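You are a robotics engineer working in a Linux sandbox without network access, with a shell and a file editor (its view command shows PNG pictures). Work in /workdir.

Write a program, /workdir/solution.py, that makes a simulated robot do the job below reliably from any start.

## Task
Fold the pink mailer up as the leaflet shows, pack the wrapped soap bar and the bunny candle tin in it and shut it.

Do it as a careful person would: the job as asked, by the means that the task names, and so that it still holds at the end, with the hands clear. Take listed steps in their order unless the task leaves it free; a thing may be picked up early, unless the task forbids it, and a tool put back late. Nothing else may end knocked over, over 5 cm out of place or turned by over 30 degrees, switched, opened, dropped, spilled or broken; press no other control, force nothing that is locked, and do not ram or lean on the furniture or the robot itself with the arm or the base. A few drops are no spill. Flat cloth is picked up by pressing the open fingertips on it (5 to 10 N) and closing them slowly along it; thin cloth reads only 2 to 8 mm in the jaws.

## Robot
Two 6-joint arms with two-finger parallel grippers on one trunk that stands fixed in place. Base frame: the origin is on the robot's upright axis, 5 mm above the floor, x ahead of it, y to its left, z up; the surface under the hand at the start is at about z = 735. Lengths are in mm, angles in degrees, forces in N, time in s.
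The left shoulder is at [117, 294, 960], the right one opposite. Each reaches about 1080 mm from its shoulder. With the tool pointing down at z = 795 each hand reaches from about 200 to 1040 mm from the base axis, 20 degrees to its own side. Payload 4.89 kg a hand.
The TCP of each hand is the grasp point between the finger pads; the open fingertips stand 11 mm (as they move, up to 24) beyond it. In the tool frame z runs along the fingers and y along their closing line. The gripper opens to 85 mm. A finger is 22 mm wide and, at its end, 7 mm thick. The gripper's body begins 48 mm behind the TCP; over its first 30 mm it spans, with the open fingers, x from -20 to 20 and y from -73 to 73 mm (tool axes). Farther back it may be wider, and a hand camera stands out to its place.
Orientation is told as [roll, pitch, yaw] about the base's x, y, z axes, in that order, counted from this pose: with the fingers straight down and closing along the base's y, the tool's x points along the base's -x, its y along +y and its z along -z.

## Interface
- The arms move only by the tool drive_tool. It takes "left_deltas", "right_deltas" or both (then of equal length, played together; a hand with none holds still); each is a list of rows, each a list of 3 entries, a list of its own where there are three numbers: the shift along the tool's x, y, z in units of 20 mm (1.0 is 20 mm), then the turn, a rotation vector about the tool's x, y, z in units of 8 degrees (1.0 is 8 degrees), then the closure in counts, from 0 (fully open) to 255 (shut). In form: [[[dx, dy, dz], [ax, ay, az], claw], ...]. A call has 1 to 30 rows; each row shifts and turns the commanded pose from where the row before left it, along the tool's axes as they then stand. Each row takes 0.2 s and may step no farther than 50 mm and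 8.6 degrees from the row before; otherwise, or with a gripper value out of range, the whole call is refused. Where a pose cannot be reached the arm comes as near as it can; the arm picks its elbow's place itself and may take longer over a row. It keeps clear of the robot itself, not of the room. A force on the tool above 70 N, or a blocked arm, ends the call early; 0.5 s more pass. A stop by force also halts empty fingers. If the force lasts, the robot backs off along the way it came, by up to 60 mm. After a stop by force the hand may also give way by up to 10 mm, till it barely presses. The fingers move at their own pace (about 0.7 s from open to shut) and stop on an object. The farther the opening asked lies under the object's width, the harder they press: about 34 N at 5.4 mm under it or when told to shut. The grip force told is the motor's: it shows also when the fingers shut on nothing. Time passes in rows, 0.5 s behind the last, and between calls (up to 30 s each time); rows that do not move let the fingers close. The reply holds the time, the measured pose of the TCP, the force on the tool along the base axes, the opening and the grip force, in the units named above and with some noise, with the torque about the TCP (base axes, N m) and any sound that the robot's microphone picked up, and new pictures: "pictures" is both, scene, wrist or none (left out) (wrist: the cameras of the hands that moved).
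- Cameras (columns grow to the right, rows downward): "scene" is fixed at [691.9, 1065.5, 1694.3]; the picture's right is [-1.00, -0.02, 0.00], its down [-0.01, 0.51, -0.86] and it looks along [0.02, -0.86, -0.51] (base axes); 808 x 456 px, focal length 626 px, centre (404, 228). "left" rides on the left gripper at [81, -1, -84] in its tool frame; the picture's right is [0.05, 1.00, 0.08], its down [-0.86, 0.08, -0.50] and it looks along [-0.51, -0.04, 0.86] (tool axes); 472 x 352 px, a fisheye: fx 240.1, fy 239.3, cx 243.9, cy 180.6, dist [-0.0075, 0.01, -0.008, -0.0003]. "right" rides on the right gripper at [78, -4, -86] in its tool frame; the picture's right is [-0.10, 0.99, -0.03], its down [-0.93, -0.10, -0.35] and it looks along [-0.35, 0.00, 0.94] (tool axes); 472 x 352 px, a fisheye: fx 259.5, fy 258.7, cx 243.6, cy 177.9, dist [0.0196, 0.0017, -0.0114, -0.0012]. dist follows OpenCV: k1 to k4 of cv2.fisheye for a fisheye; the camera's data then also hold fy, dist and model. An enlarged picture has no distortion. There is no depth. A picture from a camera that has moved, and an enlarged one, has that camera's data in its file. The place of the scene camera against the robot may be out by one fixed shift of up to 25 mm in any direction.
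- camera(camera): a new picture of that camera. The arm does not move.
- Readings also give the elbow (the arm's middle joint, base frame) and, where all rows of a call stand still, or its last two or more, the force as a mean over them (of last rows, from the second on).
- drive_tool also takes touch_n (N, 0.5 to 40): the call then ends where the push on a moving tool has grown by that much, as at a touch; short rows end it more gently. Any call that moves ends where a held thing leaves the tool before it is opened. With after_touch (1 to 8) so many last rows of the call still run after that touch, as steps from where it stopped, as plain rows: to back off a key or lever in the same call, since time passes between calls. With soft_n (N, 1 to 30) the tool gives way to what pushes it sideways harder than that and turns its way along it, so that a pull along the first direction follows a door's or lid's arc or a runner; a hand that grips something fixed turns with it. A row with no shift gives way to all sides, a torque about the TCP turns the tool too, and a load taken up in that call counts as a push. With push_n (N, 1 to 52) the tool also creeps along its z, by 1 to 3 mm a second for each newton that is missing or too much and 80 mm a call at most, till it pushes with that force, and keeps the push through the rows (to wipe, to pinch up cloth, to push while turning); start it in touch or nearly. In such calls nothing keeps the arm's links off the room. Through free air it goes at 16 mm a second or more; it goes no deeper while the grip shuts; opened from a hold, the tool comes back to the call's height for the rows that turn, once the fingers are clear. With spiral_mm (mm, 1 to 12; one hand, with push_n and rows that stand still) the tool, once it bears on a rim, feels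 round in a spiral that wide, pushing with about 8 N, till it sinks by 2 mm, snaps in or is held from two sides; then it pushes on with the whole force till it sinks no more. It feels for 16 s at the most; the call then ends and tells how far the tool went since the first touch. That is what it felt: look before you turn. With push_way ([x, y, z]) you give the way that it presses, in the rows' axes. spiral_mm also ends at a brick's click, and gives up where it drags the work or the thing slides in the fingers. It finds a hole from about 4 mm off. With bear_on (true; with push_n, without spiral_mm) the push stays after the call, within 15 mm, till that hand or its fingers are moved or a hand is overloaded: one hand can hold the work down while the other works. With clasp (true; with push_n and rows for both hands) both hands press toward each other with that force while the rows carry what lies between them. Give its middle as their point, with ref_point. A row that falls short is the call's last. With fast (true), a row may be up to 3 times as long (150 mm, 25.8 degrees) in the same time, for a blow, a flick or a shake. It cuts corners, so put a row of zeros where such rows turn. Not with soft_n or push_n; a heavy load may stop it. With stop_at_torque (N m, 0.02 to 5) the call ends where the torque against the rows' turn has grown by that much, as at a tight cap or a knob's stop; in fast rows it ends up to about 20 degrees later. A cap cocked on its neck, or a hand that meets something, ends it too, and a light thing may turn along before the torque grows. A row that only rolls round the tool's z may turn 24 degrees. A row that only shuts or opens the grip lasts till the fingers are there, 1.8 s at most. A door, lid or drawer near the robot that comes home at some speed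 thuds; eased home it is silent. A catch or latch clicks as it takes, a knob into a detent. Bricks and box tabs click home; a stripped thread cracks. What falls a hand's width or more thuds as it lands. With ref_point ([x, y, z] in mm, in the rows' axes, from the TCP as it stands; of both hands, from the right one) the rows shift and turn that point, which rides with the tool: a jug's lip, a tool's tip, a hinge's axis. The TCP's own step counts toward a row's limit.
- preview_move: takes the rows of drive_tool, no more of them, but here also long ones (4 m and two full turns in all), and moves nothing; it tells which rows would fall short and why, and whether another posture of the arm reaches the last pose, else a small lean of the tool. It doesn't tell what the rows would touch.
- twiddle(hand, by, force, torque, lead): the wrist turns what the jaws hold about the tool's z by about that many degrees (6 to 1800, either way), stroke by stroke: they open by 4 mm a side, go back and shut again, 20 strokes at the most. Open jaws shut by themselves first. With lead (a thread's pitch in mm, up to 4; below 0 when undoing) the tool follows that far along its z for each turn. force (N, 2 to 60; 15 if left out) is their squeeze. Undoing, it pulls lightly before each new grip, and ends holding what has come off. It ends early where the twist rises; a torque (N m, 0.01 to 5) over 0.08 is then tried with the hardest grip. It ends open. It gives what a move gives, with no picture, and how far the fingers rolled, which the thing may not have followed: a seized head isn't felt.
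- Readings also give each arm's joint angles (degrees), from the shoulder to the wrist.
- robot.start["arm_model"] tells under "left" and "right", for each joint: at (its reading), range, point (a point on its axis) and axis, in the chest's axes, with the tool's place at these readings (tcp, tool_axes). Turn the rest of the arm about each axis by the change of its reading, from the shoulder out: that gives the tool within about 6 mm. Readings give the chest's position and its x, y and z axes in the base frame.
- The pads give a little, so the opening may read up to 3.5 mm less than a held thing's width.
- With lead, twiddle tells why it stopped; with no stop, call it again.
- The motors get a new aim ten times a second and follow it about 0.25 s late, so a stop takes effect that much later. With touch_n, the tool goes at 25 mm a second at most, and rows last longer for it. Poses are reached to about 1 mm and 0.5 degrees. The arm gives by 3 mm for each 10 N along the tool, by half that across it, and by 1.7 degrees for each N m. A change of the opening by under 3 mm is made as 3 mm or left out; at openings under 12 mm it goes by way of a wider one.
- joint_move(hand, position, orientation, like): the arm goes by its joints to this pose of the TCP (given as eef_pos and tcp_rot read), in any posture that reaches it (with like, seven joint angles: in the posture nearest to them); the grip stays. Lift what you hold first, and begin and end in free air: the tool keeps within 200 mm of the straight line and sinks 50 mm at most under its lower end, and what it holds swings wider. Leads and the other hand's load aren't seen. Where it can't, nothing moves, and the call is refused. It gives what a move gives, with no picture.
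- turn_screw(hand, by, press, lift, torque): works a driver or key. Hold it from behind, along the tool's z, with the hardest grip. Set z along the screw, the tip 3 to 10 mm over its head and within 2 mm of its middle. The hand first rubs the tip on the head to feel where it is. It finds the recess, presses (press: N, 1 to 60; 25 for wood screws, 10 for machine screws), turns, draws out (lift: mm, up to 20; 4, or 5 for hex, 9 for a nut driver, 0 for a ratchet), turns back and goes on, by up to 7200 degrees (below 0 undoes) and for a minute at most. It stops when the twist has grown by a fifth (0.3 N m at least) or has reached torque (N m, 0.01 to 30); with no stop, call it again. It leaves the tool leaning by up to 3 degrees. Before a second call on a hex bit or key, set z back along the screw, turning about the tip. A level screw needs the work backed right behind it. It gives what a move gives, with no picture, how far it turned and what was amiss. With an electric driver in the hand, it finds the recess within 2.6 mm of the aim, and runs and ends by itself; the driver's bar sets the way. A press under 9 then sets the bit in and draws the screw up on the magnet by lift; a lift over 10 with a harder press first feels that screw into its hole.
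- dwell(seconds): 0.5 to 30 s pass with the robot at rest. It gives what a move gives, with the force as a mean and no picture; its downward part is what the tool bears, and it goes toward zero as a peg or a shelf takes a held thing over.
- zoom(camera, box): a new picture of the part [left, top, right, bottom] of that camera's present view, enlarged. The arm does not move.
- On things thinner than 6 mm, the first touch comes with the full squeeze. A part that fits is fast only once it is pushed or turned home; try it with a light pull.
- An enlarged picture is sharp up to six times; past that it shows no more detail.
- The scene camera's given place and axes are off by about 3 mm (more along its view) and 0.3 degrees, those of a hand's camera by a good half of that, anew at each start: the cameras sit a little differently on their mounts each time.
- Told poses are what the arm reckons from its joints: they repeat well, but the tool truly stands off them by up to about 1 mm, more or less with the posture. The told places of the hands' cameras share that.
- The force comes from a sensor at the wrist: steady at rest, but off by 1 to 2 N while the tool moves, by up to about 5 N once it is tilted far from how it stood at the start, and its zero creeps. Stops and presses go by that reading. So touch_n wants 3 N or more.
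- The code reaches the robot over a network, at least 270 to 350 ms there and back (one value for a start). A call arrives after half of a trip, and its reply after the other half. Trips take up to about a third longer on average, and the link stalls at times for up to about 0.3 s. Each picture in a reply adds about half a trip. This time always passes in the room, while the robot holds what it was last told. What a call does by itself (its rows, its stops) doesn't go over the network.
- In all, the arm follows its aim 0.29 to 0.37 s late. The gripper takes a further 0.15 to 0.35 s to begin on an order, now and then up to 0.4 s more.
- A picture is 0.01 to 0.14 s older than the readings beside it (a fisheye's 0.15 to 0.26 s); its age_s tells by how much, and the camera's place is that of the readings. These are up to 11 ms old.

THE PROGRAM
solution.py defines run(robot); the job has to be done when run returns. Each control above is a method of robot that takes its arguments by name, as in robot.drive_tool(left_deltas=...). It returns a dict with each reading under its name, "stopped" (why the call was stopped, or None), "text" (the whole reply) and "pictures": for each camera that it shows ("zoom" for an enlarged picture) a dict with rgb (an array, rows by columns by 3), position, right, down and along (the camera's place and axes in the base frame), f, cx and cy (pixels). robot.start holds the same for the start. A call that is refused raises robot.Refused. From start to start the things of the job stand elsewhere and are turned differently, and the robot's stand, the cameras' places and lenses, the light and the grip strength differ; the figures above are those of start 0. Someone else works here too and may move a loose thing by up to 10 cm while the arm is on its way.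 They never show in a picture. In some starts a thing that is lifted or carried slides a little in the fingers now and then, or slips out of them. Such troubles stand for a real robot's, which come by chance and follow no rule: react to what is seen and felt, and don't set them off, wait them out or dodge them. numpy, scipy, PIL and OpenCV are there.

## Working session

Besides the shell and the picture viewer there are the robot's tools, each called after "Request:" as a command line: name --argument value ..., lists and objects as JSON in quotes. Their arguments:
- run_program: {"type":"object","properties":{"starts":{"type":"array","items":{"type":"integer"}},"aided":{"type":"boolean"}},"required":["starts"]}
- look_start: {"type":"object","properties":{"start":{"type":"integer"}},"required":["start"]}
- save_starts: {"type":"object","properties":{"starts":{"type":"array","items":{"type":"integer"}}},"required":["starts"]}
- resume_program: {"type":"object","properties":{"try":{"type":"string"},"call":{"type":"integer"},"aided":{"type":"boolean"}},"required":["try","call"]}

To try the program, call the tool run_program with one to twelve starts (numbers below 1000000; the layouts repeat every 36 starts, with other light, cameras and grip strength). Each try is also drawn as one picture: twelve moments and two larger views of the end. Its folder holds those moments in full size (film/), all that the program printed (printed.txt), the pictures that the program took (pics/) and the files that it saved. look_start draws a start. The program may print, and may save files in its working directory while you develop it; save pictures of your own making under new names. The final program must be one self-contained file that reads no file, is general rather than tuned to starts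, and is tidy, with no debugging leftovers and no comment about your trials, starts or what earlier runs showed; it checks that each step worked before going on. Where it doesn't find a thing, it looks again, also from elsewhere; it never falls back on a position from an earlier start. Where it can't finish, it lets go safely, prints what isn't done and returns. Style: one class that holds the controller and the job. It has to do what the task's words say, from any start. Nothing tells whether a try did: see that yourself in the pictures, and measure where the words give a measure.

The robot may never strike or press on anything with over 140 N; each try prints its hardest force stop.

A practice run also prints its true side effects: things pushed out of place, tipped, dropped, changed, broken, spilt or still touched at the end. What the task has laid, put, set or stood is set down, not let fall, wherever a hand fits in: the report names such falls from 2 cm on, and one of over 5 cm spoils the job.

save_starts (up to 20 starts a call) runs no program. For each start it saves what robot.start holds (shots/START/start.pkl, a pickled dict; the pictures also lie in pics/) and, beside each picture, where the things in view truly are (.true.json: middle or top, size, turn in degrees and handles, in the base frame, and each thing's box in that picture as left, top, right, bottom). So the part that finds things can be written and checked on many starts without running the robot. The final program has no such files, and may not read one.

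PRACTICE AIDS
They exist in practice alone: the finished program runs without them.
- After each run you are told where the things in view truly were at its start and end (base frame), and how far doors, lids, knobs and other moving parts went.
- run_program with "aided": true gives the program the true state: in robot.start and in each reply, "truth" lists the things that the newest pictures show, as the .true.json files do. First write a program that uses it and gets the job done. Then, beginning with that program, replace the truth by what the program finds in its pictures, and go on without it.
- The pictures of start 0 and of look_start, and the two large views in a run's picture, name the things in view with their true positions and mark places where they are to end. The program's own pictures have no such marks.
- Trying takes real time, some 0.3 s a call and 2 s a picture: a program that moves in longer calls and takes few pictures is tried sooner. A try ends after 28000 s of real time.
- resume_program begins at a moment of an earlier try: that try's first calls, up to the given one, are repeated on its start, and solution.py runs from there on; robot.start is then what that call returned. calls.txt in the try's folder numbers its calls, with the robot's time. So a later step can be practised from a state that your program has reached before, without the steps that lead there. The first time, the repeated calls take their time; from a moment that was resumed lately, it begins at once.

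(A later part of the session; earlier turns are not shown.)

```bash
cd /workdir && wc -l src/* && cat new_items.py && cat src/e_see.py
```

```text
  194 src/a_geometry.py
  230 src/b_model.py
  144 src/c_poses.py
  354 src/d_move.py
  196 src/e_see.py
  447 src/f_steps.py
 1565 total
def edge_field(colours, step):
    """For a grid of log colours: vectors toward the whiter side, about 1 long at sharp edges and short elsewhere."""
    white = cv2.GaussianBlur(colours @ np.float32(MIX), (3, 3), 1)
    slope = np.dstack(np.gradient(white, step)[::-1])
    return slope / np.hypot(norm(slope), G0)[..., None]


def item_outlines(name, guesses):
    """Points and inward normals round an item's top, for rows of (x, y, yaw, length, width)."""
    points = normals = np.array([(cos(a), sin(a)) for a in np.arange(3.75, 360, 7.5)])
    sizes = guesses[:, None, [3, 3]]
    if name == "soap":
        points = points / np.abs(points).max(1, keepdims=True)
        normals, sizes = np.trunc(points), guesses[:, None, 3:]
    c, s = cos(guesses[:, 2]), sin(guesses[:, 2])
    spin = np.moveaxis([[c, s], [-s, c]], -1, 0)
    return guesses[:, None, :2] + points * sizes / 2 @ spin, -normals @ spin


def match_item(name, field, grid):
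    """The best fits of an item's outline to the edge field of a level grid, as (agreement, x, y, yaw)."""
    step, size = grid[0, 1, 0] - grid[0, 0, 0], vec(*ITEMS[name][:2])
    inflow = -np.gradient(field[..., 0], axis=1) - np.gradient(field[..., 1], axis=0)
    reach = round(54 / step)
    shapes = np.array([(0, 0, yaw, *size) for yaw in range(0, 180, 10 if name == "soap" else 180)])
    rough = np.array([cv2.filter2D(inflow, -1, cv2.fillPoly(np.zeros((2 * reach + 1,) * 2),
                                                            [np.int32(16 * (points / step + reach))], 1, shift=4))
                      for points in item_outlines(name, shapes - (0, 0, 0, step, step))[0]])
    best = rough.max(0)
    peaks = best * (best == ndimage.maximum_filter(best, round(20 / step)))
    nudges = vec(0.6, 0.6, 1, 1, 1) * list(product((0, -1, 1), repeat=5))
    fits = []
    for row, column in zip(*np.unravel_index(np.argsort(-peaks, None)[:12], peaks.shape)):
        guess = vec(*grid[row, column, :2], *shapes[rough[:, row, column].argmax(), 2:])
        for stride in (3, 3, 1.5, 1.5, 0.7):
            guesses = guess + stride * nudges
            guesses[:, 3:] = np.clip(guesses[:, 3:], 0.86 * size, 1.14 * size)
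            points, normals = item_outlines(name, guesses)
            inward = (sample(field, (points - grid[0, 0, :2]) / step) * normals).sum(-1)
            agreement = (np.fmax(inward, 0) ** PW).mean(1)
            guess = guesses[agreement.argmax()]
        fits.append((agreement.max(), *guess[:3]))
    return fits
    # ------------------------------------------------------------ seeing

    def photo(self, g):
        picture = self.robot.camera(camera=NAME[g])["pictures"][NAME[g]]
        return make_view(picture, g, self.measured(g), posture(-g, *stacked([self.measured(-g)]))[2][0], self.table)

    def seen(self, view, layer, points):
        return sample(view[layer], project(view, points, self.mount[view["hand"]]))

    def mailer_mask(self, view, folds):
        return silhouette(self.frame, folds, lambda q: project(view, q, self.mount[view["hand"]]), view["pale"].shape)

    def without_mailer(self, view):
        blank = np.where(cv2.dilate(self.mailer_mask(view, self.folds), np.ones((9, 9))), np.float32("nan"), 0)
        return dict(view, pale=view["pale"] + blank, colour=view["colour"] + blank[..., None])

    def fit(self, views, reach=(12, 5, 2.5), level=False, calibrate=False):
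        """Fits the mailer's frame and its springy folds to the outline in the views.

        With level the table's height is fitted too, with calibrate the cameras' mounts.
        Returns the share of the outline in sight that agrees with the model.
        """
        free = list(self.springy)
        start = np.r_[self.frame, self.mount[1], self.mount[-1], [self.folds.get(name, 0) for name in free]]
        spread = np.r_[30, 30, 20 * level, 10, np.tile([2, 2, 2, 0.2, 0.2, 0.2], 2) * calibrate, [12] * len(free)]
        loose = spread > 0

        def adopt(x):
            state = start.copy()
            state[loose] += x[1:] * spread[loose]
            self.frame, self.mount = state[:4], {1: state[4:10], -1: state[10:16]}
            self.folds.update(zip(free, state[16:]))

        def misses(x):
            adopt(x)
            points = folded(self.frame, self.folds, EDGE_PANEL, EDGE_POINT)
            return np.concatenate([
                ((partners - project(view, points[index], self.mount[view["hand"]])) * normal).sum(1)
                - 0.5 * x[0] * norm(normal) for view, (index, partners, normal, _) in zip(views, matches)])

        def cost(x):
            miss = misses(x)
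            return np.r_[0.8 * miss / np.sqrt(1 + np.abs(miss) * 4 / limit), x]

        best = np.zeros(1 + loose.sum())
        for limit in reach:
            matches = [match_edges(view, self.mount[view["hand"]], self.frame, self.folds, limit) for view in views]
            best = least_squares(cost, best, max_nfev=10).x
            adopt(best)
        return (np.abs(misses(best)) < 0.8 * reach[-1]).sum() / max(40, sum(match[3] for match in matches))

    def search(self, views, layer, middle, half, yaws):
        """Sets the frame to where the mailer's shape covers this layer of the views best."""
        step = 5
        grid = plane_grid((*middle[:2], self.frame[2]), np.add(half, 320), step)
        card = mean_of_known([np.clip(self.seen(view, layer, grid), 0, 1) for view in views], 0.5) - 0.5
        eye = views[-1]["position"] - vec(*middle[:2], self.frame[2])

        def shadow(points):
            return (eye + (points - eye) * eye[2] / np.maximum(eye[2] - points[:, 2:], 30))[:, :2] / step + 64

        found = []
        for yaw in yaws:
            shape = silhouette(vec(0, 0, 0, yaw), self.folds, shadow, (129, 129))
            pattern = 2.0 * shape - cv2.dilate(shape, np.ones((13, 13)))
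            _, score, _, at = cv2.minMaxLoc(cv2.matchTemplate(card, pattern.astype(np.float32), cv2.TM_CCORR))
            found.append((score, *grid[at[1] + 64, at[0] + 64], yaw))
        self.frame = vec(*max(found)[1:])

    def scan(self, views, name):
        """Sets a fold to the angle that suits the views best: by the silhouette, and a flap's upper cut edge."""
        last = self.folds.get(name, 0)
        cards = [np.nan_to_num(np.clip(view["card"], 0, 1) - 0.5) for view in views]
        own = EDGE_PANEL == list(PANELS).index(name)
        flap = name[0] in ("front ear", "back ear", "wing")

        def agreement(angle):
            folds = {**self.folds, name: angle}
            score = sum((self.mailer_mask(view, folds) * card).sum() for view, card in zip(views, cards))
            if flap:
                edge = folded(self.frame, folds, EDGE_PANEL[own], EDGE_POINT[own] * (1, 1, 0.5))
                upper = edge[None, edge[:, 2] > edge[:, 2].mean()]
                score += 12 * sum(np.nansum(self.seen(view, "cut", upper)) for view in views)
            return score - abs(angle - last) / 4

        self.folds[name] = max([last, *range(-30 * flap, 135, 3)], key=agreement)

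    def look(self, hands, *moved):
        return self.locate([self.photo(g) for g in hands], *moved)

    def inspect(self, *moved):
        """Looks at the mailer from both sides."""
        self.gather(LOOKOUT)
        return self.look(HANDS, *moved)

    def overview(self):
        """Pictures of the table from four places, which differ from attempt to attempt."""
        views = []
        for x, lean in ((450, 14), (560, -16)):
            self.travel({g: (vec(x, -220 * g, 1170) + self.attempt * vec(20, 10 * g, -20), aim(180, lean), 85)
                         for g in HANDS})
            views += [self.photo(g) for g in HANDS]
        return views

    def locate(self, views, *moved):
        """Finds the mailer again and measures the folds named in moved; returns how far it has shifted."""
        before, folds = self.frame, dict(self.folds)
        for lost in (False, True):
            if lost:
                for half, swing in ((200, 60), (40, 30)):
                    self.search(views[-1:], "card", self.frame, half, self.frame[3] + np.arange(-swing, swing + 1, 5))
            self.fit(views, reach=(20, 8))
            for name in dict.fromkeys([*sorted(self.springy), *moved]):
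                self.scan(views, name)
            if self.fit(views, reach=(12, 5, 2.5 if self.mount[1].any() else 5)) > 0.6:
                return norm(self.frame[:2] - before[:2]) + 2 * abs(wrap(self.frame[3] - before[3]))
            self.frame, self.folds = before, dict(folds)
        raise RuntimeError("the mailer is not where it was")

    def find_table(self, views):
        """Finds the table's front right corner as a frame: x runs to the back and y to the left."""
        middle = self.blank_middle()
        grid = plane_grid(middle, 1100, 4)
        mix = np.float32([[0.33, 2, 0], [0.33, -2, 1.5], [0.33, 0, -1.5]])
        layers = [cv2.GaussianBlur(self.seen(view, "colour", grid) @ mix, (9, 9), 2) for view in views]
        slopes = [mean_of_known([np.gradient(layer, axis=axis) for layer in layers], 0) for axis in (1, 0)]

        def strongest_line(azimuth, distances, extent):
            normal, along = vec(cos(azimuth), sin(azimuth)), vec(-sin(azimuth), cos(azimuth))
            cells = (1100 - distances[:, None, None] * normal + np.arange(*extent, 8)[:, None] * along) / 4
            across = sum(k * np.nan_to_num(sample(slope, cells)) for k, slope in zip(normal, slopes))
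            strength = norm(np.median(across, 1))
            return strength.max(), distances[strength.argmax()] * normal

        corners = []
        for yaw in np.arange(-42, 42, 0.5):
            front = strongest_line(yaw, np.arange(80, 560, 2), (-300, 600))
            right = strongest_line(yaw + 90, np.arange(200, 800, 2), (-400, 150))
            corners.append((front[0] * right[0], *(middle[:2] - front[1] - right[1]), middle[2], yaw))
        self.table = vec(*max(corners)[1:])

    def find_items(self, names, views, middle, half, step, tolerance=0.5):
        """Notes the places of the named items in this part of the table; tells whether it saw them all."""
        grid = plane_grid((*middle[:2], self.frame[2] + 19), half, step)
        window = 2 * round(120 / step) + 1
        white = mean_of_known([standing_out(self.seen(self.without_mailer(view), "colour", grid), window)
                               for view in views], 0)
        blobs = [blob for blob in white_blobs(white, grid) if self.on_table(blob[0]).min() > 10]
        guesses = []
        for place, yaw, length, width, filled, contrast in blobs:
            misshape, name = min((norm(vec(length / size[0] - 1, width / size[1] - 1, filled - size[3])), name)
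                                 for name, size in ITEMS.items())
            doubt = misshape + norm(place - middle[:2]) / 4000 + 0.02 / contrast
            if misshape < tolerance and doubt < 0.5 and name in names:
                guesses.append((doubt, name, *place, self.frame[2], yaw))
        found = {name: vec(*place) for _, name, *place in sorted(guesses, reverse=True)}
        self.items.update(found)
        return len(found) == len(names)

    def contents(self, g):
        """Looks into the mailer from two places, against glare; returns X of each white square mm of its floor."""
        views = []
        for x in (40, -40):
            self.travel({g: placed(self.frame, shifted(OVERHEAD, x), g),
                         -g: placed(self.frame, shifted(HOME, z=110), -g)})
            views.append(self.photo(g))
        self.locate(views)
        grid = plane_grid((0, 0, 22), (76, 46), 1)
        white = np.all([sharp_steps(self.seen(view, "white", located(self.frame, grid))) > 0.21 for view in views], 0)
        white = ndimage.binary_fill_holes(ndimage.binary_closing(white, iterations=3))
        return grid[ndimage.binary_opening(white, np.ones((15, 15)))][:, 0]

    def map_things(self, views):
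        """Maps how high other things may stand: pale ones are carved, and the far table counts as cluttered."""
        views = [self.without_mailer(view) for view in views]
        grid = plane_grid((*MAP_MIDDLE, self.frame[2]), MAP_HALF, MAP_STEP)
        standing = (self.on_table(grid) > 70).all(-1)
        self.heights = 130.0 * standing * (norm(grid - self.blank_middle()) > 590)
        for place in self.items.values():
            standing &= norm(grid - place[:3]) > 60
        for height in range(0, 360, 15):
            pale = np.fmin.reduce([self.seen(view, "pale", grid + UP * height) for view in views]) > 0.5
            pale = ndimage.binary_fill_holes(ndimage.binary_closing(pale, iterations=2))
            standing &= ndimage.binary_opening(pale, np.ones((2, 2)))
            self.heights = np.maximum(self.heights, (height + 15) * standing)
        solid = np.arange(0, 700, MAP_STEP)[:, None, None] < self.heights
        solid[0, 0, 0] = True
        self.distances = (ndimage.distance_transform_edt(~solid) - 0.5) * MAP_STEP

    def on_table(self, points):
        """How far points are from the table's front edge and from its right edge."""
        return (points[..., :2] - self.table[:2]) @ turn(z=self.table[3])[:2, :2]

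    def blank_middle(self):
        return located(self.frame, BLANK_MIDDLE)
```

```bash
cd /workdir && cat t22.py t23.py t24.py t21.py; cat mk; cat ed.py
```

```text
exec(open('/workdir/vw.py').read().split("if __name__")[0])
D=pickle.load(open('items.pkl','rb'))
class J(MailerJob):
    def without_mailer(s,v): return v
    def seen(s,v,l,g): return v.astype(np.float32)
def test(verbose=True):
    E={}
    for a,names,mid,half,step,V,frame,table,T in D:
        j=J(Rb); j.frame=frame; j.table=table
        j.find_items(names,V,mid,half,step,.25 if half==200 else .5)
        for n in names:
            if n not in T: continue
            there=np.abs(T[n][:2]-mid[:2]).max()<half-60
            if n in j.items:
                e=norm(j.items[n][:2]-T[n][:2]); y=abs((j.items[n][3]-T[n][2]+90)%180-90)*(n=='soap')
                E.setdefault((half,n),[]).append((e,y))
                if verbose and (e>(5 if half==200 else 12) or y>(4 if half==200 else 10)): print('  BAD',a,n,'%.0f %.0f'%(e,y),'moved %d'%norm(T[n][:2]-mid[:2]))
            elif there and verbose: print('  miss',a,n,'moved %d'%norm(T[n][:2]-mid[:2]))
    for k,e in sorted(E.items()): print(k,len(e),np.percentile(e,[50,90,100],axis=0).T.ravel())
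if __name__=='__main__': test()
exec(open('/workdir/t22.py').read().split("\nif __name__")[0])
ims=[]
for a,names,mid,half,step,V,frame,table,T in D:
    if a.replace('start','') in sys.argv[1:]:
        V=[v.astype(np.float32) for v in V]
        white=mean_of_known([standing_out(v,2*round(120/step)+1) for v in V],0)
        im=np.clip(np.exp(mean_of_known(V,0))-6,0,255)[...,::-1].astype(np.uint8)
        w=cv2.applyColorMap(np.clip(white*300+80,0,255).astype(np.uint8),2)
        n=240 if half==200 else 700
        ims.append(np.hstack([cv2.resize(x,(n,n)) for x in (im,w)]))
sheet(ims,3 if n==240 else 1)
exec(open('/workdir/t22.py').read().split("\nif __name__")[0])
G0,MIX,PW=float(sys.argv[1]),eval(sys.argv[2]),float(sys.argv[3])
exec(open('new_items.py').read())
print('=====',sys.argv[1:])
for HALF in eval(sys.argv[4]):
  R=[]
  for a,names,mid,half,step,V,frame,table,T in D:
    if half!=HALF or a[:3] in('049',) or a.startswith('053_start216:2') and a>'053_start216:230' and half==200: continue
    j=J(Rb); j.frame=frame; j.table=table; grid=plane_grid((*mid[:2],0),half,step)
    f=mean_of_known([edge_field(v.astype(np.float32),step) for v in V],0)*(j.on_table(grid).min(-1,keepdims=True)>-15)
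    for n in names:
        if np.abs(T[n][:2]-mid[:2]).max()>half-60: continue
        C=match_item(n,f,grid); d=[norm(c[1:3]-T[n][:2]) for c in C]
        s,x,y,yaw,k=max([(*c,k) for k,(c,e) in enumerate(zip(C,d)) if e<25]+[(0,0,0,0,99)])
        fs,*fg=max([c for c,e in zip(C,d) if e>=25]+[(0,0,0,0)])
        R.append((a,n,s,fs,norm((x,y)-T[n][:2]),abs((yaw-T[n][2]+90)%180-90)*(n=='soap'),k,norm(T[n][:2]-mid[:2]),norm(fg[:2]-mid[:2])))
  for n in ITEMS:
    A=np.array([r[2:] for r in R if r[1]==n]); np.set_printoptions(precision=2)
    print(n,'true',np.percentile(A[:,0],[0,5,50]),'false',np.percentile(A[:,1],[50,95,100]),'margin',np.percentile(A[:,0]-A[:,1],[0,5,50]),'err',np.percentile(A[:,2],[50,95,100]),'yaw',np.percentile(A[:,3],[50,95,100]),'rank',np.percentile(A[:,4],[95,100]))
  if len(sys.argv)>5:
   for r in sorted(R,key=lambda r:r[2]-r[3])[:5]+sorted(R,key=lambda r:-r[4])[:2]: print('   ',*r[:2],np.array(r[2:]))
# collect item-finding cases -> items.pkl
exec(open('/workdir/vw.py').read().split("if __name__")[0])
out=pickle.load(open('items.pkl','rb')) if os.path.exists('items.pkl') else []
have={o[0].split(':')[0] for o in out}
TN2={'soap':'wrapped soap bar','tin':'bunny candle tin'}
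def tr(T): return {k:vec(*T[n]['centre'][:2],T[n]['yaw']) for k,n in TN2.items() if n in T}
for d in sorted(glob.glob('runs/0[3-9]*')):
    r=d.split('/')[1]
    if r in have or r<'036': continue
    F=sorted(glob.glob(d+'/view*.pkl'))
    for f in F:
        pic,me,other,st,T=pickle.load(open(f,'rb'))
        for name,pl in (st.get('items') or {}).items():
            if norm(me[0]+115*me[1][:,2]-pl[:3]-20*UP)<6:
                j,v=lv(f'{r}:{f[-7:-4]}'); grid=plane_grid((*pl[:2],j.frame[2]+19),200,1.5)
                out.append((f'{r}:{f[-7:-4]}',[name],pl,200,1.5,[j.seen(j.without_mailer(v),'colour',grid).astype(np.float16)],j.frame,j.table,tr(T)))
    if os.path.exists(d+'/state0.pkl') and os.path.exists(d+'/state1.pkl'):
        st,n=pickle.load(open(d+'/state1.pkl','rb')); V=[lv(f'{r}:{f[-7:-4]}') for f in F if int(f[-7:-4])<=n][-6:]
        j=V[-1][0]; j.__dict__.update(st); grid=plane_grid((*j.frame[:2],j.frame[2]+19),700,4)
        out.append((f'{r}:all',list(ITEMS),j.frame,700,4,[j.seen(j.without_mailer(v),'colour',grid).astype(np.float16) for _,v in V],j.frame,j.table,tr(j.T)))
pickle.dump(out,open('items.pkl','wb')); print(len(out),sum(o[3]==700 for o in out))
#!/usr/bin/env python3
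# mk [last [rundir first]]   (env RETRY=1: use the retry loop);  mk final
import sys,glob,zlib,os,py_compile
a=sys.argv[1:]; s=''.join(open(f).read() for f in sorted(glob.glob('/workdir/src/*.py')))
if a!=['final']:
    s+=open('/workdir/dev.py').read()+f'LAST={a[0] if a else 99};FIRST={a[2] if len(a)>1 else 0};RETRY={os.environ.get("RETRY",0)};TRUTH={os.environ.get("TRUTH",0)}\n'
    if len(a)>1:
        b=open(f'/workdir/runs/{a[1]}/state{a[2]}.pkl','rb').read(); s+=f'STATE={zlib.compress(b)}\n'
        import pickle; print('resume',a[1],'call',pickle.loads(b)[1])
open('/workdir/solution.py','w').write(s); py_compile.compile('/workdir/solution.py',doraise=True)
import glob
def sub(a,b,n=1):
    F=[f for f in glob.glob('/workdir/src/*.py')+['/workdir/dev.py'] if a in open(f).read()]
    assert len(F)==1 and open(F[0]).read().count(a)==n,(F,a); s=open(F[0]).read(); open(F[0],'w').write(s.replace(a,b))
def redef(name,b):
    """replace the def of that name (in src) by text b"""
    import re
    for f in glob.glob('/workdir/src/*.py'):
        s=open(f).read(); m=re.search(r'^( *)def %s\(.*\n(?:\n*\1 .*\n)*'%name,s,re.M)
        if m: open(f,'w').write(s[:m.start()]+(b.strip('\n')+'\n'+s[m.end():] if b else s[m.end():].lstrip('\n'))); return
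    assert 0,name
```

```bash
cd /workdir && cat src/a_geometry.py src/b_model.py
```

```text
"""Fold the pink mailer, pack the soap bar and the candle tin in it, and shut it.

Lengths are in mm and angles in degrees. A hand is named by its side g: +1 right, -1 left.
The mailer's frame has its origin under the middle of the base, X to the right and Y toward the lid.
A pose is the TCP's position, its rotation matrix and the jaws' opening.
"""
import re
from functools import partial
from itertools import product

import cv2
import numpy as np
from scipy import ndimage
from scipy.optimize import least_squares
from scipy.spatial import KDTree
from scipy.spatial.transform import Rotation

HANDS = (1, -1)
NAME = {1: "right", -1: "left"}


# ---------------------------------------------------------------- geometry

def vec(*a):
    return np.array(a, float)


def sin(a):
    return np.sin(np.radians(a))


def cos(a):
    return np.cos(np.radians(a))


def norm(v):
    return np.linalg.norm(v, axis=-1)


def wrap(a):
    return (a + 180) % 360 - 180


def turn(x=0.0, y=0.0, z=0.0):
    """Rotation matrix of a rotation vector."""
    return cv2.Rodrigues(np.radians([x, y, z]))[0]


def turn_between(A, B):
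    """Rotation vector that leads from A to B, in A's axes."""
    return Rotation.from_matrix(A.T @ B).as_rotvec(degrees=True)


UP = vec(0, 0, 1)
FLIP_X = np.diag([-1.0, 1, 1])
FLIP_Y = np.diag([1.0, -1, 1])


def aim(camera, x=0.0, y=0.0):
    """Fingers down with the camera at this azimuth, the wrist then leaning toward +x and +y."""
    return turn(-y, x) @ turn(z=camera) @ np.diag([1.0, -1, -1])


def unaim(R):
    """The arguments of aim that give R."""
    back = -R[:, 2]
    lean = back[:2] / np.sinc(np.arccos(np.clip(back[2], -1, 1)) / np.pi)
    x, y = np.degrees(lean)
    side = turn(y, -x) @ R[:, 0]
    return vec(np.degrees(np.arctan2(side[1], side[0])), x, y)


def shifted(pose, x=0.0, y=0.0, z=0.0):
    return (pose[0] + vec(x, y, z), *pose[1:])


def backed(pose, distance):
    return (pose[0] - distance * pose[1][:, 2], *pose[1:])


def opened(pose, opening):
    return pose[0], pose[1], opening


def placed(frame, pose, g=1):
    """Base-frame pose of a pose given in frame (x, y, z, yaw); mirrored in X for g = -1."""
    p, R = np.asarray(pose[0], float), pose[1]
    if g < 0:
        p, R = p @ FLIP_X, FLIP_X @ R @ FLIP_Y
    B = turn(z=frame[3])
    return (frame[:3] + p @ B.T, B @ R, *pose[2:])


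def located(frame, points):
    """Base-frame places of points given in frame."""
    return frame[:3] + np.asarray(points) @ turn(z=frame[3]).T


def stacked(poses):
    return np.array([q[0] for q in poses], float), np.array([q[1] for q in poses])


# ---------------------------------------------------------------- the arms

ARM_ROOT = vec(60, 420, 960)
UPPER_ARM, FOREARM, WRIST_ASIDE, WRIST_BACK, TOOL = 425, 392, 134, 100, 242
TRUNK_FRONT = 120
JOINT_RANGE = np.array([[-170, 170], [-95, 112], [-90, 159], [-66, 273], [15, 165], [-175, 175]])
HAND_BALLS = np.array([(0, 0, -18, 28), (0, 35, -58, 30), (0, -35, -58, 30), (82, 0, -100, 26),
                       (45, 0, -118, 22), (-42, 0, -102, 27), (0, 0, -105, 44), (0, 0, -150, 44),
                       (0, 0, -195, 46), (0, 0, -242, 50), (0, 0, -275, 46)], float)
BALL_RADII = np.r_[HAND_BALLS[:, 3], 55, 50, 62, 48, 48, 52, 75, 75]


def posture(g, p, R):
    """For arrays of tool poses: joint angles, spare reach and the centres of balls that cover the arm."""
    balls = p[:, None] + HAND_BALLS[:, :3] @ R.transpose(0, 2, 1)
    if g > 0:
        p, R = p @ FLIP_Y, FLIP_Y @ R @ FLIP_Y
    z = R[:, :, 2]
    wrist3 = p - TOOL * z - ARM_ROOT
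    swing = np.arctan2(wrist3[:, 1], wrist3[:, 0]) + np.arcsin(np.minimum(1, WRIST_ASIDE / norm(wrist3[:, :2])))
    ahead = np.column_stack([np.cos(swing), np.sin(swing), 0 * swing])
    aside = np.cross(UP, ahead)
    link = np.cross(z, aside)
    link /= norm(link)[:, None]
    wrist2 = wrist3 - WRIST_BACK * link
    wrist1 = wrist2 + WRIST_ASIDE * aside
    span = norm(wrist1)
    bend = np.arccos(np.clip((span ** 2 - UPPER_ARM ** 2 - FOREARM ** 2) / (2 * UPPER_ARM * FOREARM), -1, 1))
    pitch = (np.arctan2((wrist1 * ahead).sum(1), wrist1[:, 2])
             - np.arctan2(FOREARM * np.sin(bend), UPPER_ARM + FOREARM * np.cos(bend)))
    joints = np.column_stack([
        -swing, pitch, bend, pitch + bend + np.arctan2(link[:, 2], (link * ahead).sum(1)),
        np.arccos(np.clip(-(z * aside).sum(1), -1, 1)),
        np.arctan2(-(link * R[:, :, 1]).sum(1), -(link * R[:, :, 0]).sum(1))])
    elbow = UPPER_ARM * (ahead * np.sin(pitch)[:, None] + UP * np.cos(pitch)[:, None])
    forearm = [wrist1 + k * (elbow - wrist1) for k in (0, 0.25, 0.5, 0.75, 1)]
    links = ARM_ROOT + np.stack([wrist2, (wrist1 + wrist2) / 2, *forearm, elbow - WRIST_ASIDE * aside], 1)
    if g > 0:
        links = links @ FLIP_Y
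    return np.degrees(joints), UPPER_ARM + FOREARM - span, np.concatenate([balls, links], 1)


def arm_gap(a, b):
    """Least gap between two arms, given by the centres of their balls."""
    gaps = norm(a[..., :, None, :] - b[..., None, :, :]) - BALL_RADII[:, None] - BALL_RADII
    return gaps.min((-1, -2))


def gap_to(balls, radii, points):
    """Least gap between a row of balls and some points."""
    return (KDTree(points).query(balls)[0] - radii).min(-1)


def sweep(g, start, goals, step=40):
    """Poses, a row apart, that lead from start through the goals, rolling the way the last joint allows."""
    poses = []
    for goal in goals:
        a, change = unaim(start[1]), wrap(unaim(goal[1]) - unaim(start[1]))
        ways = []
        for extra in (0, -360 * np.sign(change[0])) if abs(change[0]) > 20 else (0,):
            roll = change + vec(extra, 0, 0)
            n = int(np.ceil(max(norm(goal[0] - start[0]) / step, norm(roll) / 7.2, 1)))
            ways.append([(start[0] + k * (goal[0] - start[0]), aim(*(a + k * roll)), goal[2])
                         for k in np.linspace(0, 1, n + 1)])
        if len(ways) > 1:
            ways.sort(key=lambda way: np.abs(np.diff(posture(g, *stacked(way))[0][:, 5])).sum())
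        poses += ways[0][1:]
        start = goal
    return poses


def tip_length(opening):
    """How far the fingertips stand beyond the TCP."""
    return np.sqrt(57.2 ** 2 - (opening / 2 - 5.5) ** 2) - 33


def touching(point, way, R, opening=0, fingers=(-1, 1)):
    """Pose in which the part of the fingertips that leads along way is at point."""
    corners = np.array([(sx * x, sy * (opening / 2 + y), tip_length(opening) - z)
                        for sx in (-1, 1) for sy in fingers
                        for x, y, z in ((11, 0, 0), (11, 6.3, 0), (7.5, 12, 6))]) @ R.T
    lead = corners @ way
    weight = np.exp((lead - lead.max()) / 1.5)
    middle = weight @ corners / weight.sum()
    return point - middle - way * (lead.max() - middle @ way), R, opening


def tip_at(point, R, edge=0):
    """Pose with the middle of the shut fingertips, or their edge toward +-x of the tool, at point."""
    return vec(*point) - R @ vec(11 * edge, 0, 24), R, 0


# ---------------------------------------------------------------- the mailer

CARD = 2.8
HALF_WIDTH, HALF_DEPTH, WALL, LID = 93.2, 51.5, 63.0, 99.5
BLANK_MIDDLE = vec(0, 50, 0)
ITEMS = {"tin": (52, 52, 18, 0.8), "soap": (81, 51, 21, 0.93)}  # length, width, height, share of that box filled
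MAP_MIDDLE, MAP_HALF, MAP_STEP = (700, 0), (600, 1000), 10


def make_panels():
    """name: (parent, point on the hinge, hinge axis, outline in the flat blank)."""
    def whole(half):
        return np.array(half + [(-x, y) for x, y in half[::-1]], float)

    panels = {
        "base": (None, None, None, whole([(93.2, -51.5), (93.2, 51.5)])),
        "front": ("base", (0, -51.5), (-1, 0), whole([(5, -105), (10.5, -114.3), (90.6, -114.3), (90.6, -51.5)])),
        "back": ("base", (0, 51.5), (1, 0), whole([(90.6, 51.5), (90.6, 114.5)])),
        "lid": ("back", (0, 114.5), (1, 0), whole([(82.6, 114.5), (82.6, 214)])),
        "tuck": ("lid", (0, 214), (1, 0),
                 whole([(77.5, 214), (77.5, 249), (75.8, 257.2), (71, 264.4), (64, 269.1), (55.5, 270.8)]))}
    ear = np.array([(89.9, 54.8), (133.5, 54.8), (137.4, 58.7), (137.4, 96.5), (112.5, 111), (89.9, 112.5)])
    for g in HANDS:
        for name, parent, hinge, outline in (
                ("front ear", "front", 89.9, ear * (1, -1)),
                ("back ear", "back", 89.9, ear),
                ("outer", "base", 93.2, [(93.2, -53), (156.3, -53), (156.3, 53), (93.2, 53)]),
                ("rim", ("outer", g), 156.3, [(156.3, -48.8), (163.2, -48.5), (163.2, 48.5), (156.3, 48.8)]),
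                ("inner", ("rim", g), 163.2, [(163.2, -48.5), (224, -45.7), (224, -9.5), (227, -8), (227, 8),
                                              (224, 9.5), (224, 45.7), (163.2, 48.5)]),
                ("wing", "lid", 82, [(82, 117.3), (91, 118.3), (100, 122), (109, 128), (118, 136), (127, 147),
                                     (136, 159.3), (136, 188.5), (82, 207.7)])):
            panels[name, g] = (parent, (g * hinge, 0), (0, -g), np.array(outline) * (g, 1))
    return panels


PANELS = make_panels()


def make_edge_samples():
    """Points along both faces' outlines: their panel's index, their place and the outline's direction."""
    samples = []
    for index, (_, _, _, outline) in enumerate(PANELS.values()):
        for a, b in zip(outline, np.roll(outline, -1, 0)):
            n = int(norm(b - a) / 6)
            samples += [(index, *(a + (b - a) * (i + 0.5) / n), z, *((b - a) / norm(b - a)), 0)
                        for i in range(n) for z in (-CARD / 2, CARD / 2)]
    samples = np.array(samples)
    return samples[:, 0].astype(int), samples[:, 1:4], samples[:, 4:]


EDGE_PANEL, EDGE_POINT, EDGE_WAY = make_edge_samples()


def panel_frames(frame, folds):
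    """name: (rotation, shift) that take a flat panel to its place, for these fold angles."""
    frames = {"base": (turn(z=frame[3]), frame[:3] + UP * CARD / 2)}
    for name, (parent, hinge, axis, _) in PANELS.items():
        if parent:
            R, t = frames[parent]
            Q, h = turn(*(vec(*axis) * folds.get(name, 0))), vec(*hinge, 0)
            frames[name] = (R @ Q, t + R @ (h - Q @ h))
    return frames


def folded(frame, folds, panel, points):
    """Places of points of the flat blank that lie on the panels with these indices."""
    R, t = (np.array(part)[panel] for part in zip(*panel_frames(frame, folds).values()))
    return np.einsum("nij,nj->ni", R, points) + t


def silhouette(frame, folds, to_pixels, shape):
    """Mask of the mailer in a picture of this shape."""
    mask = np.zeros(shape[:2], np.uint8)
    for name, (R, t) in panel_frames(frame, folds).items():
        corners = PANELS[name][3]
        steps = np.linspace(0, 1, 4, endpoint=False)[:, None]
        ring = (corners[:, None] + steps * (np.roll(corners, -1, 0) - corners)[:, None]).reshape(-1, 2)
        for z in np.linspace(-CARD / 2, CARD / 2, 4):
            pixels = to_pixels(ring @ R[:, :2].T + t + z * R[:, 2])
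            cv2.fillPoly(mask, [np.round(pixels * 16).astype(np.int32)], 1, shift=4)
    return mask


# ---------------------------------------------------------------- pictures

def project(view, points, mount=np.zeros(6)):
    """Pixels of base-frame points; mount corrects the camera's place and turn, in the tool's axes."""
    axes = turn(*view["tool"] @ mount[3:]) @ np.column_stack([view["right"], view["down"], view["along"]])
    x, y, z = np.moveaxis((points - view["position"] - view["tool"] @ mount[:3]) @ axes, -1, 0)
    if view.get("model") == "fisheye":
        r = np.hypot(x, y) + 1e-9
        angle = np.minimum(np.arctan2(r, z), 1.4)
        scale = angle * np.polyval([*view["dist"][::-1], 1], angle ** 2) / r
    else:
        scale = 1 / np.maximum(z, 1)
    return np.stack([view["cx"] + view["f"] * scale * x,
                     view["cy"] + view.get("fy", view["f"]) * scale * y], -1)


def sample(image, pixels):
    """Values of a float image at an array (rows, columns, 2) of pixels; NaN outside it."""
    return cv2.remap(image, pixels.astype(np.float32), None, cv2.INTER_LINEAR, borderValue=(np.nan,) * 4)


def make_view(picture, g, pose, other_arm, table):
    """Adds layers to a hand's picture; they are NaN on the robot.

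    colour: log colours. pale: 0 on wood, 1 on white things and on lit card.
    card: like pale, but 1 on card in the shade too, and NaN on the room's floor in front of the table.
    Two more have no NaN. white: higher on white things than on card. cut: high on the card's thin white edges.
    """
    rgb = cv2.GaussianBlur(picture["rgb"].astype(np.float32), (0, 0), 0.7)
    black = (rgb[..., 0] < 0.33 * np.percentile(rgb[..., 0], 70)) & (rgb[..., 0] < 1.5 * rgb[..., 1] + 8)
    hidden = ndimage.binary_opening(black, np.ones((4, 4))).astype(np.uint8)
    p, R, opening = pose
    view = dict(picture, hand=g, tool=R)
    for side in (-1, 1):
        finger = np.array([(x, side * (opening / 2 + y), tip_length(opening) - z)
                           for x in (-12, 12) for y, z in ((-1, -1), (9, -1), (14, 7), (32, 50), (-1, 50))])
        cv2.fillConvexPoly(hidden, cv2.convexHull(project(view, p + finger @ R.T).astype(np.int32)), 1)
    for ball, radius in zip(other_arm, BALL_RADII):
        sight = ball - view["position"]
        if sight @ view["along"] > 0.3 * norm(sight):
            cv2.circle(hidden, project(view, ball).astype(int).tolist(), int(view["f"] * radius / norm(sight)), 1, -1)
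    colour = np.log(rgb + 6)
    view["white"] = 1.2 * colour[..., 1] - colour[..., 0]
    colour[ndimage.binary_dilation(hidden, iterations=4)] = np.nan
    red, yellow = colour[..., 0] - colour[..., 1], colour[..., 1] - colour[..., 2]
    white = min(np.nanpercentile(yellow, 2), 0.08)
    wood = np.median(np.append(yellow[yellow > white + 0.13], white + 0.25))
    pale = ((wood - yellow) / (wood - white)).astype(np.float32)
    bright = colour[..., 1] > np.median(np.append(colour[pale < 0.3, 1], 5)) - 0.35
    reddest_wood = np.percentile(np.append(red[(pale < 0.3) & bright], 0.3), 90)
    shaded = ((red - 0.96 * reddest_wood - 0.68 * yellow + 0.3 * wood + 0.095) / 0.15).astype(np.float32)
    card = np.maximum(pale, np.minimum(shaded, 1))
    if table is not None:
        ring = [(min(5, 1500 * cos(a)), 500 + 1500 * sin(a), 0) for a in range(0, 360, 2)]
        cv2.fillPoly(card, [project(view, located(table, ring)).astype(np.int32)], np.nan)
    return dict(view, colour=colour, pale=pale, card=card,
                cut=np.clip(5 * ndimage.black_tophat(np.nan_to_num(red), 9) - 0.15, 0, 0.6))


def plane_grid(middle, half, step):
    """Level grid of points round middle: rows go along y and columns along x."""
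    x, y = np.meshgrid(*(np.arange(-h, h + 0.1, step) for h in np.broadcast_to(half, 2)))
    return np.asarray(middle, float) + np.dstack([x, y, 0 * x])


def mean_of_known(layers, fill):
    """Mean over the first axis of what is not NaN."""
    count = np.isfinite(layers).sum(0)
    return np.where(count, np.nansum(layers, 0) / np.maximum(count, 1), fill).astype(np.float32)


def match_edges(view, mount, frame, folds, reach):
    """Pairs the mailer's predicted outline with the card's edge in the picture, up to reach mm away.

    Returns the indices of the edge samples that found a partner, the partners' pixels, the outward
    normals scaled to mm a pixel, and how many samples should have been in sight.
    """
    points = folded(frame, folds, EDGE_PANEL, EDGE_POINT)
    pixels = project(view, points, mount)
    way = project(view, folded(frame, folds, EDGE_PANEL, EDGE_POINT + EDGE_WAY), mount) - pixels
    normal = way[:, ::-1] * (1, -1) / (norm(way)[:, None] + 1e-9)
    mask = silhouette(frame, folds, lambda q: 4 * project(view, q, mount), 4 * np.array(view["pale"].shape))
    cover = sample(mask.astype(np.float32), 4 * (pixels[:, None] + vec(-4, -0.5, 0.5, 4)[:, None] * normal[:, None]))
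    ahead = (cover[:, 2] + cover[:, 3] < 0.5) & (cover[:, 0] > 0.5)
    behind = (cover[:, 0] + cover[:, 1] < 0.5) & (cover[:, 3] > 0.5)
    normal[behind] *= -1
    index = np.flatnonzero(ahead | behind)
    if not len(index):
        return index, pixels[:0], normal[:0], 0
    pixels, normal = pixels[index], normal[index]
    scale = norm(points[index] - view["position"]) / view["f"]
    along = np.arange(-40, 40.1, 0.5)
    profile = sample(view["card"], pixels[:, None] + along[:, None] * normal[:, None])
    kernel = np.r_[np.ones(7), 0, -np.ones(7)] / 7
    step = ndimage.correlate1d(np.clip(profile, -0.1, 1.1), kernel, axis=1)
    in_sight = np.isfinite(step[:, len(along) // 2])
    away = np.abs(along) * scale[:, None] / (reach + 1.5 * scale[:, None])
    step = np.nan_to_num(step) * (away < 1) * (1 - 0.3 * away)
    best = np.clip(step.argmax(1), 8, len(along) - 9)
    found = in_sight & (step.max(1) > 0.25)
    near = np.take_along_axis(profile, best[:, None] + np.arange(-8, 9), 1)
    inside, outside = near[:, :4].mean(1, keepdims=True), near[:, -4:].mean(1, keepdims=True)
    share = np.clip((near[:, 4:-4] - outside) / np.maximum(inside - outside, 0.1), 0.15, 0.85)
    offset = along[best] + (share - 0.5).sum(1) * 0.5 / 0.7
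    found &= np.isfinite(offset)
    partners = pixels + offset[:, None] * normal
    return index[found], partners[found], (normal * scale[:, None])[found], in_sight.sum()


def standing_out(colours, window):
    """How much whiter than the table round it each cell of a grid of log colours is."""
    white = colours @ vec(-1, 1, 0.6)
    known = np.isfinite(white)
    if not known.any():
        return white
    nearest = ndimage.distance_transform_edt(~known, return_distances=False, return_indices=True)
    level = np.median(white[known])
    coded = np.clip((white[tuple(nearest)] - level) * 100 + 128, 0, 255).astype(np.uint8)
    return white - level - (cv2.medianBlur(coded, window) - 128.0) / 100


def sharp_steps(layer):
    """What is left of a layer above each row's ground level when gentle slopes, such as glare, are taken out."""
    slope = np.gradient(cv2.GaussianBlur(layer, (0, 0), 1), axis=1)
    steps = np.cumsum(np.where(np.abs(slope) > 0.01, slope, 0), 1)
    return steps - np.percentile(steps, 10, axis=1, keepdims=True)


def white_blobs(white, grid):
    """Compact white patches of a level grid, as (middle, yaw, length, width, share of that box filled, contrast)."""
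    step = grid[0, 1, 0] - grid[0, 0, 0]
    smooth = cv2.GaussianBlur(white, (0, 0), 12 / step)
    closed = ndimage.grey_closing(white, size=2 * round(4 / step) + 1)
    peaks = (smooth == ndimage.maximum_filter(smooth, round(70 / step))) & (smooth > 0.08)
    blobs = []
    for peak in map(tuple, np.argwhere(peaks)):
        labels = ndimage.label(ndimage.binary_fill_holes(closed > 0.62 * smooth[peak]))[0]
        cells = grid[labels == labels[peak]][:, :2]
        if labels[peak] and 800 < len(cells) * step ** 2 < 8000:
            middle, (a, b), yaw = cv2.minAreaRect(cells.astype(np.float32))
            a, b = a + step / 2, b + step / 2
            filled = len(cells) * step ** 2 / (a * b)
            blobs.append((vec(*middle), yaw + 90 * (b > a), max(a, b), min(a, b), filled, smooth[peak]))
    return blobs
```

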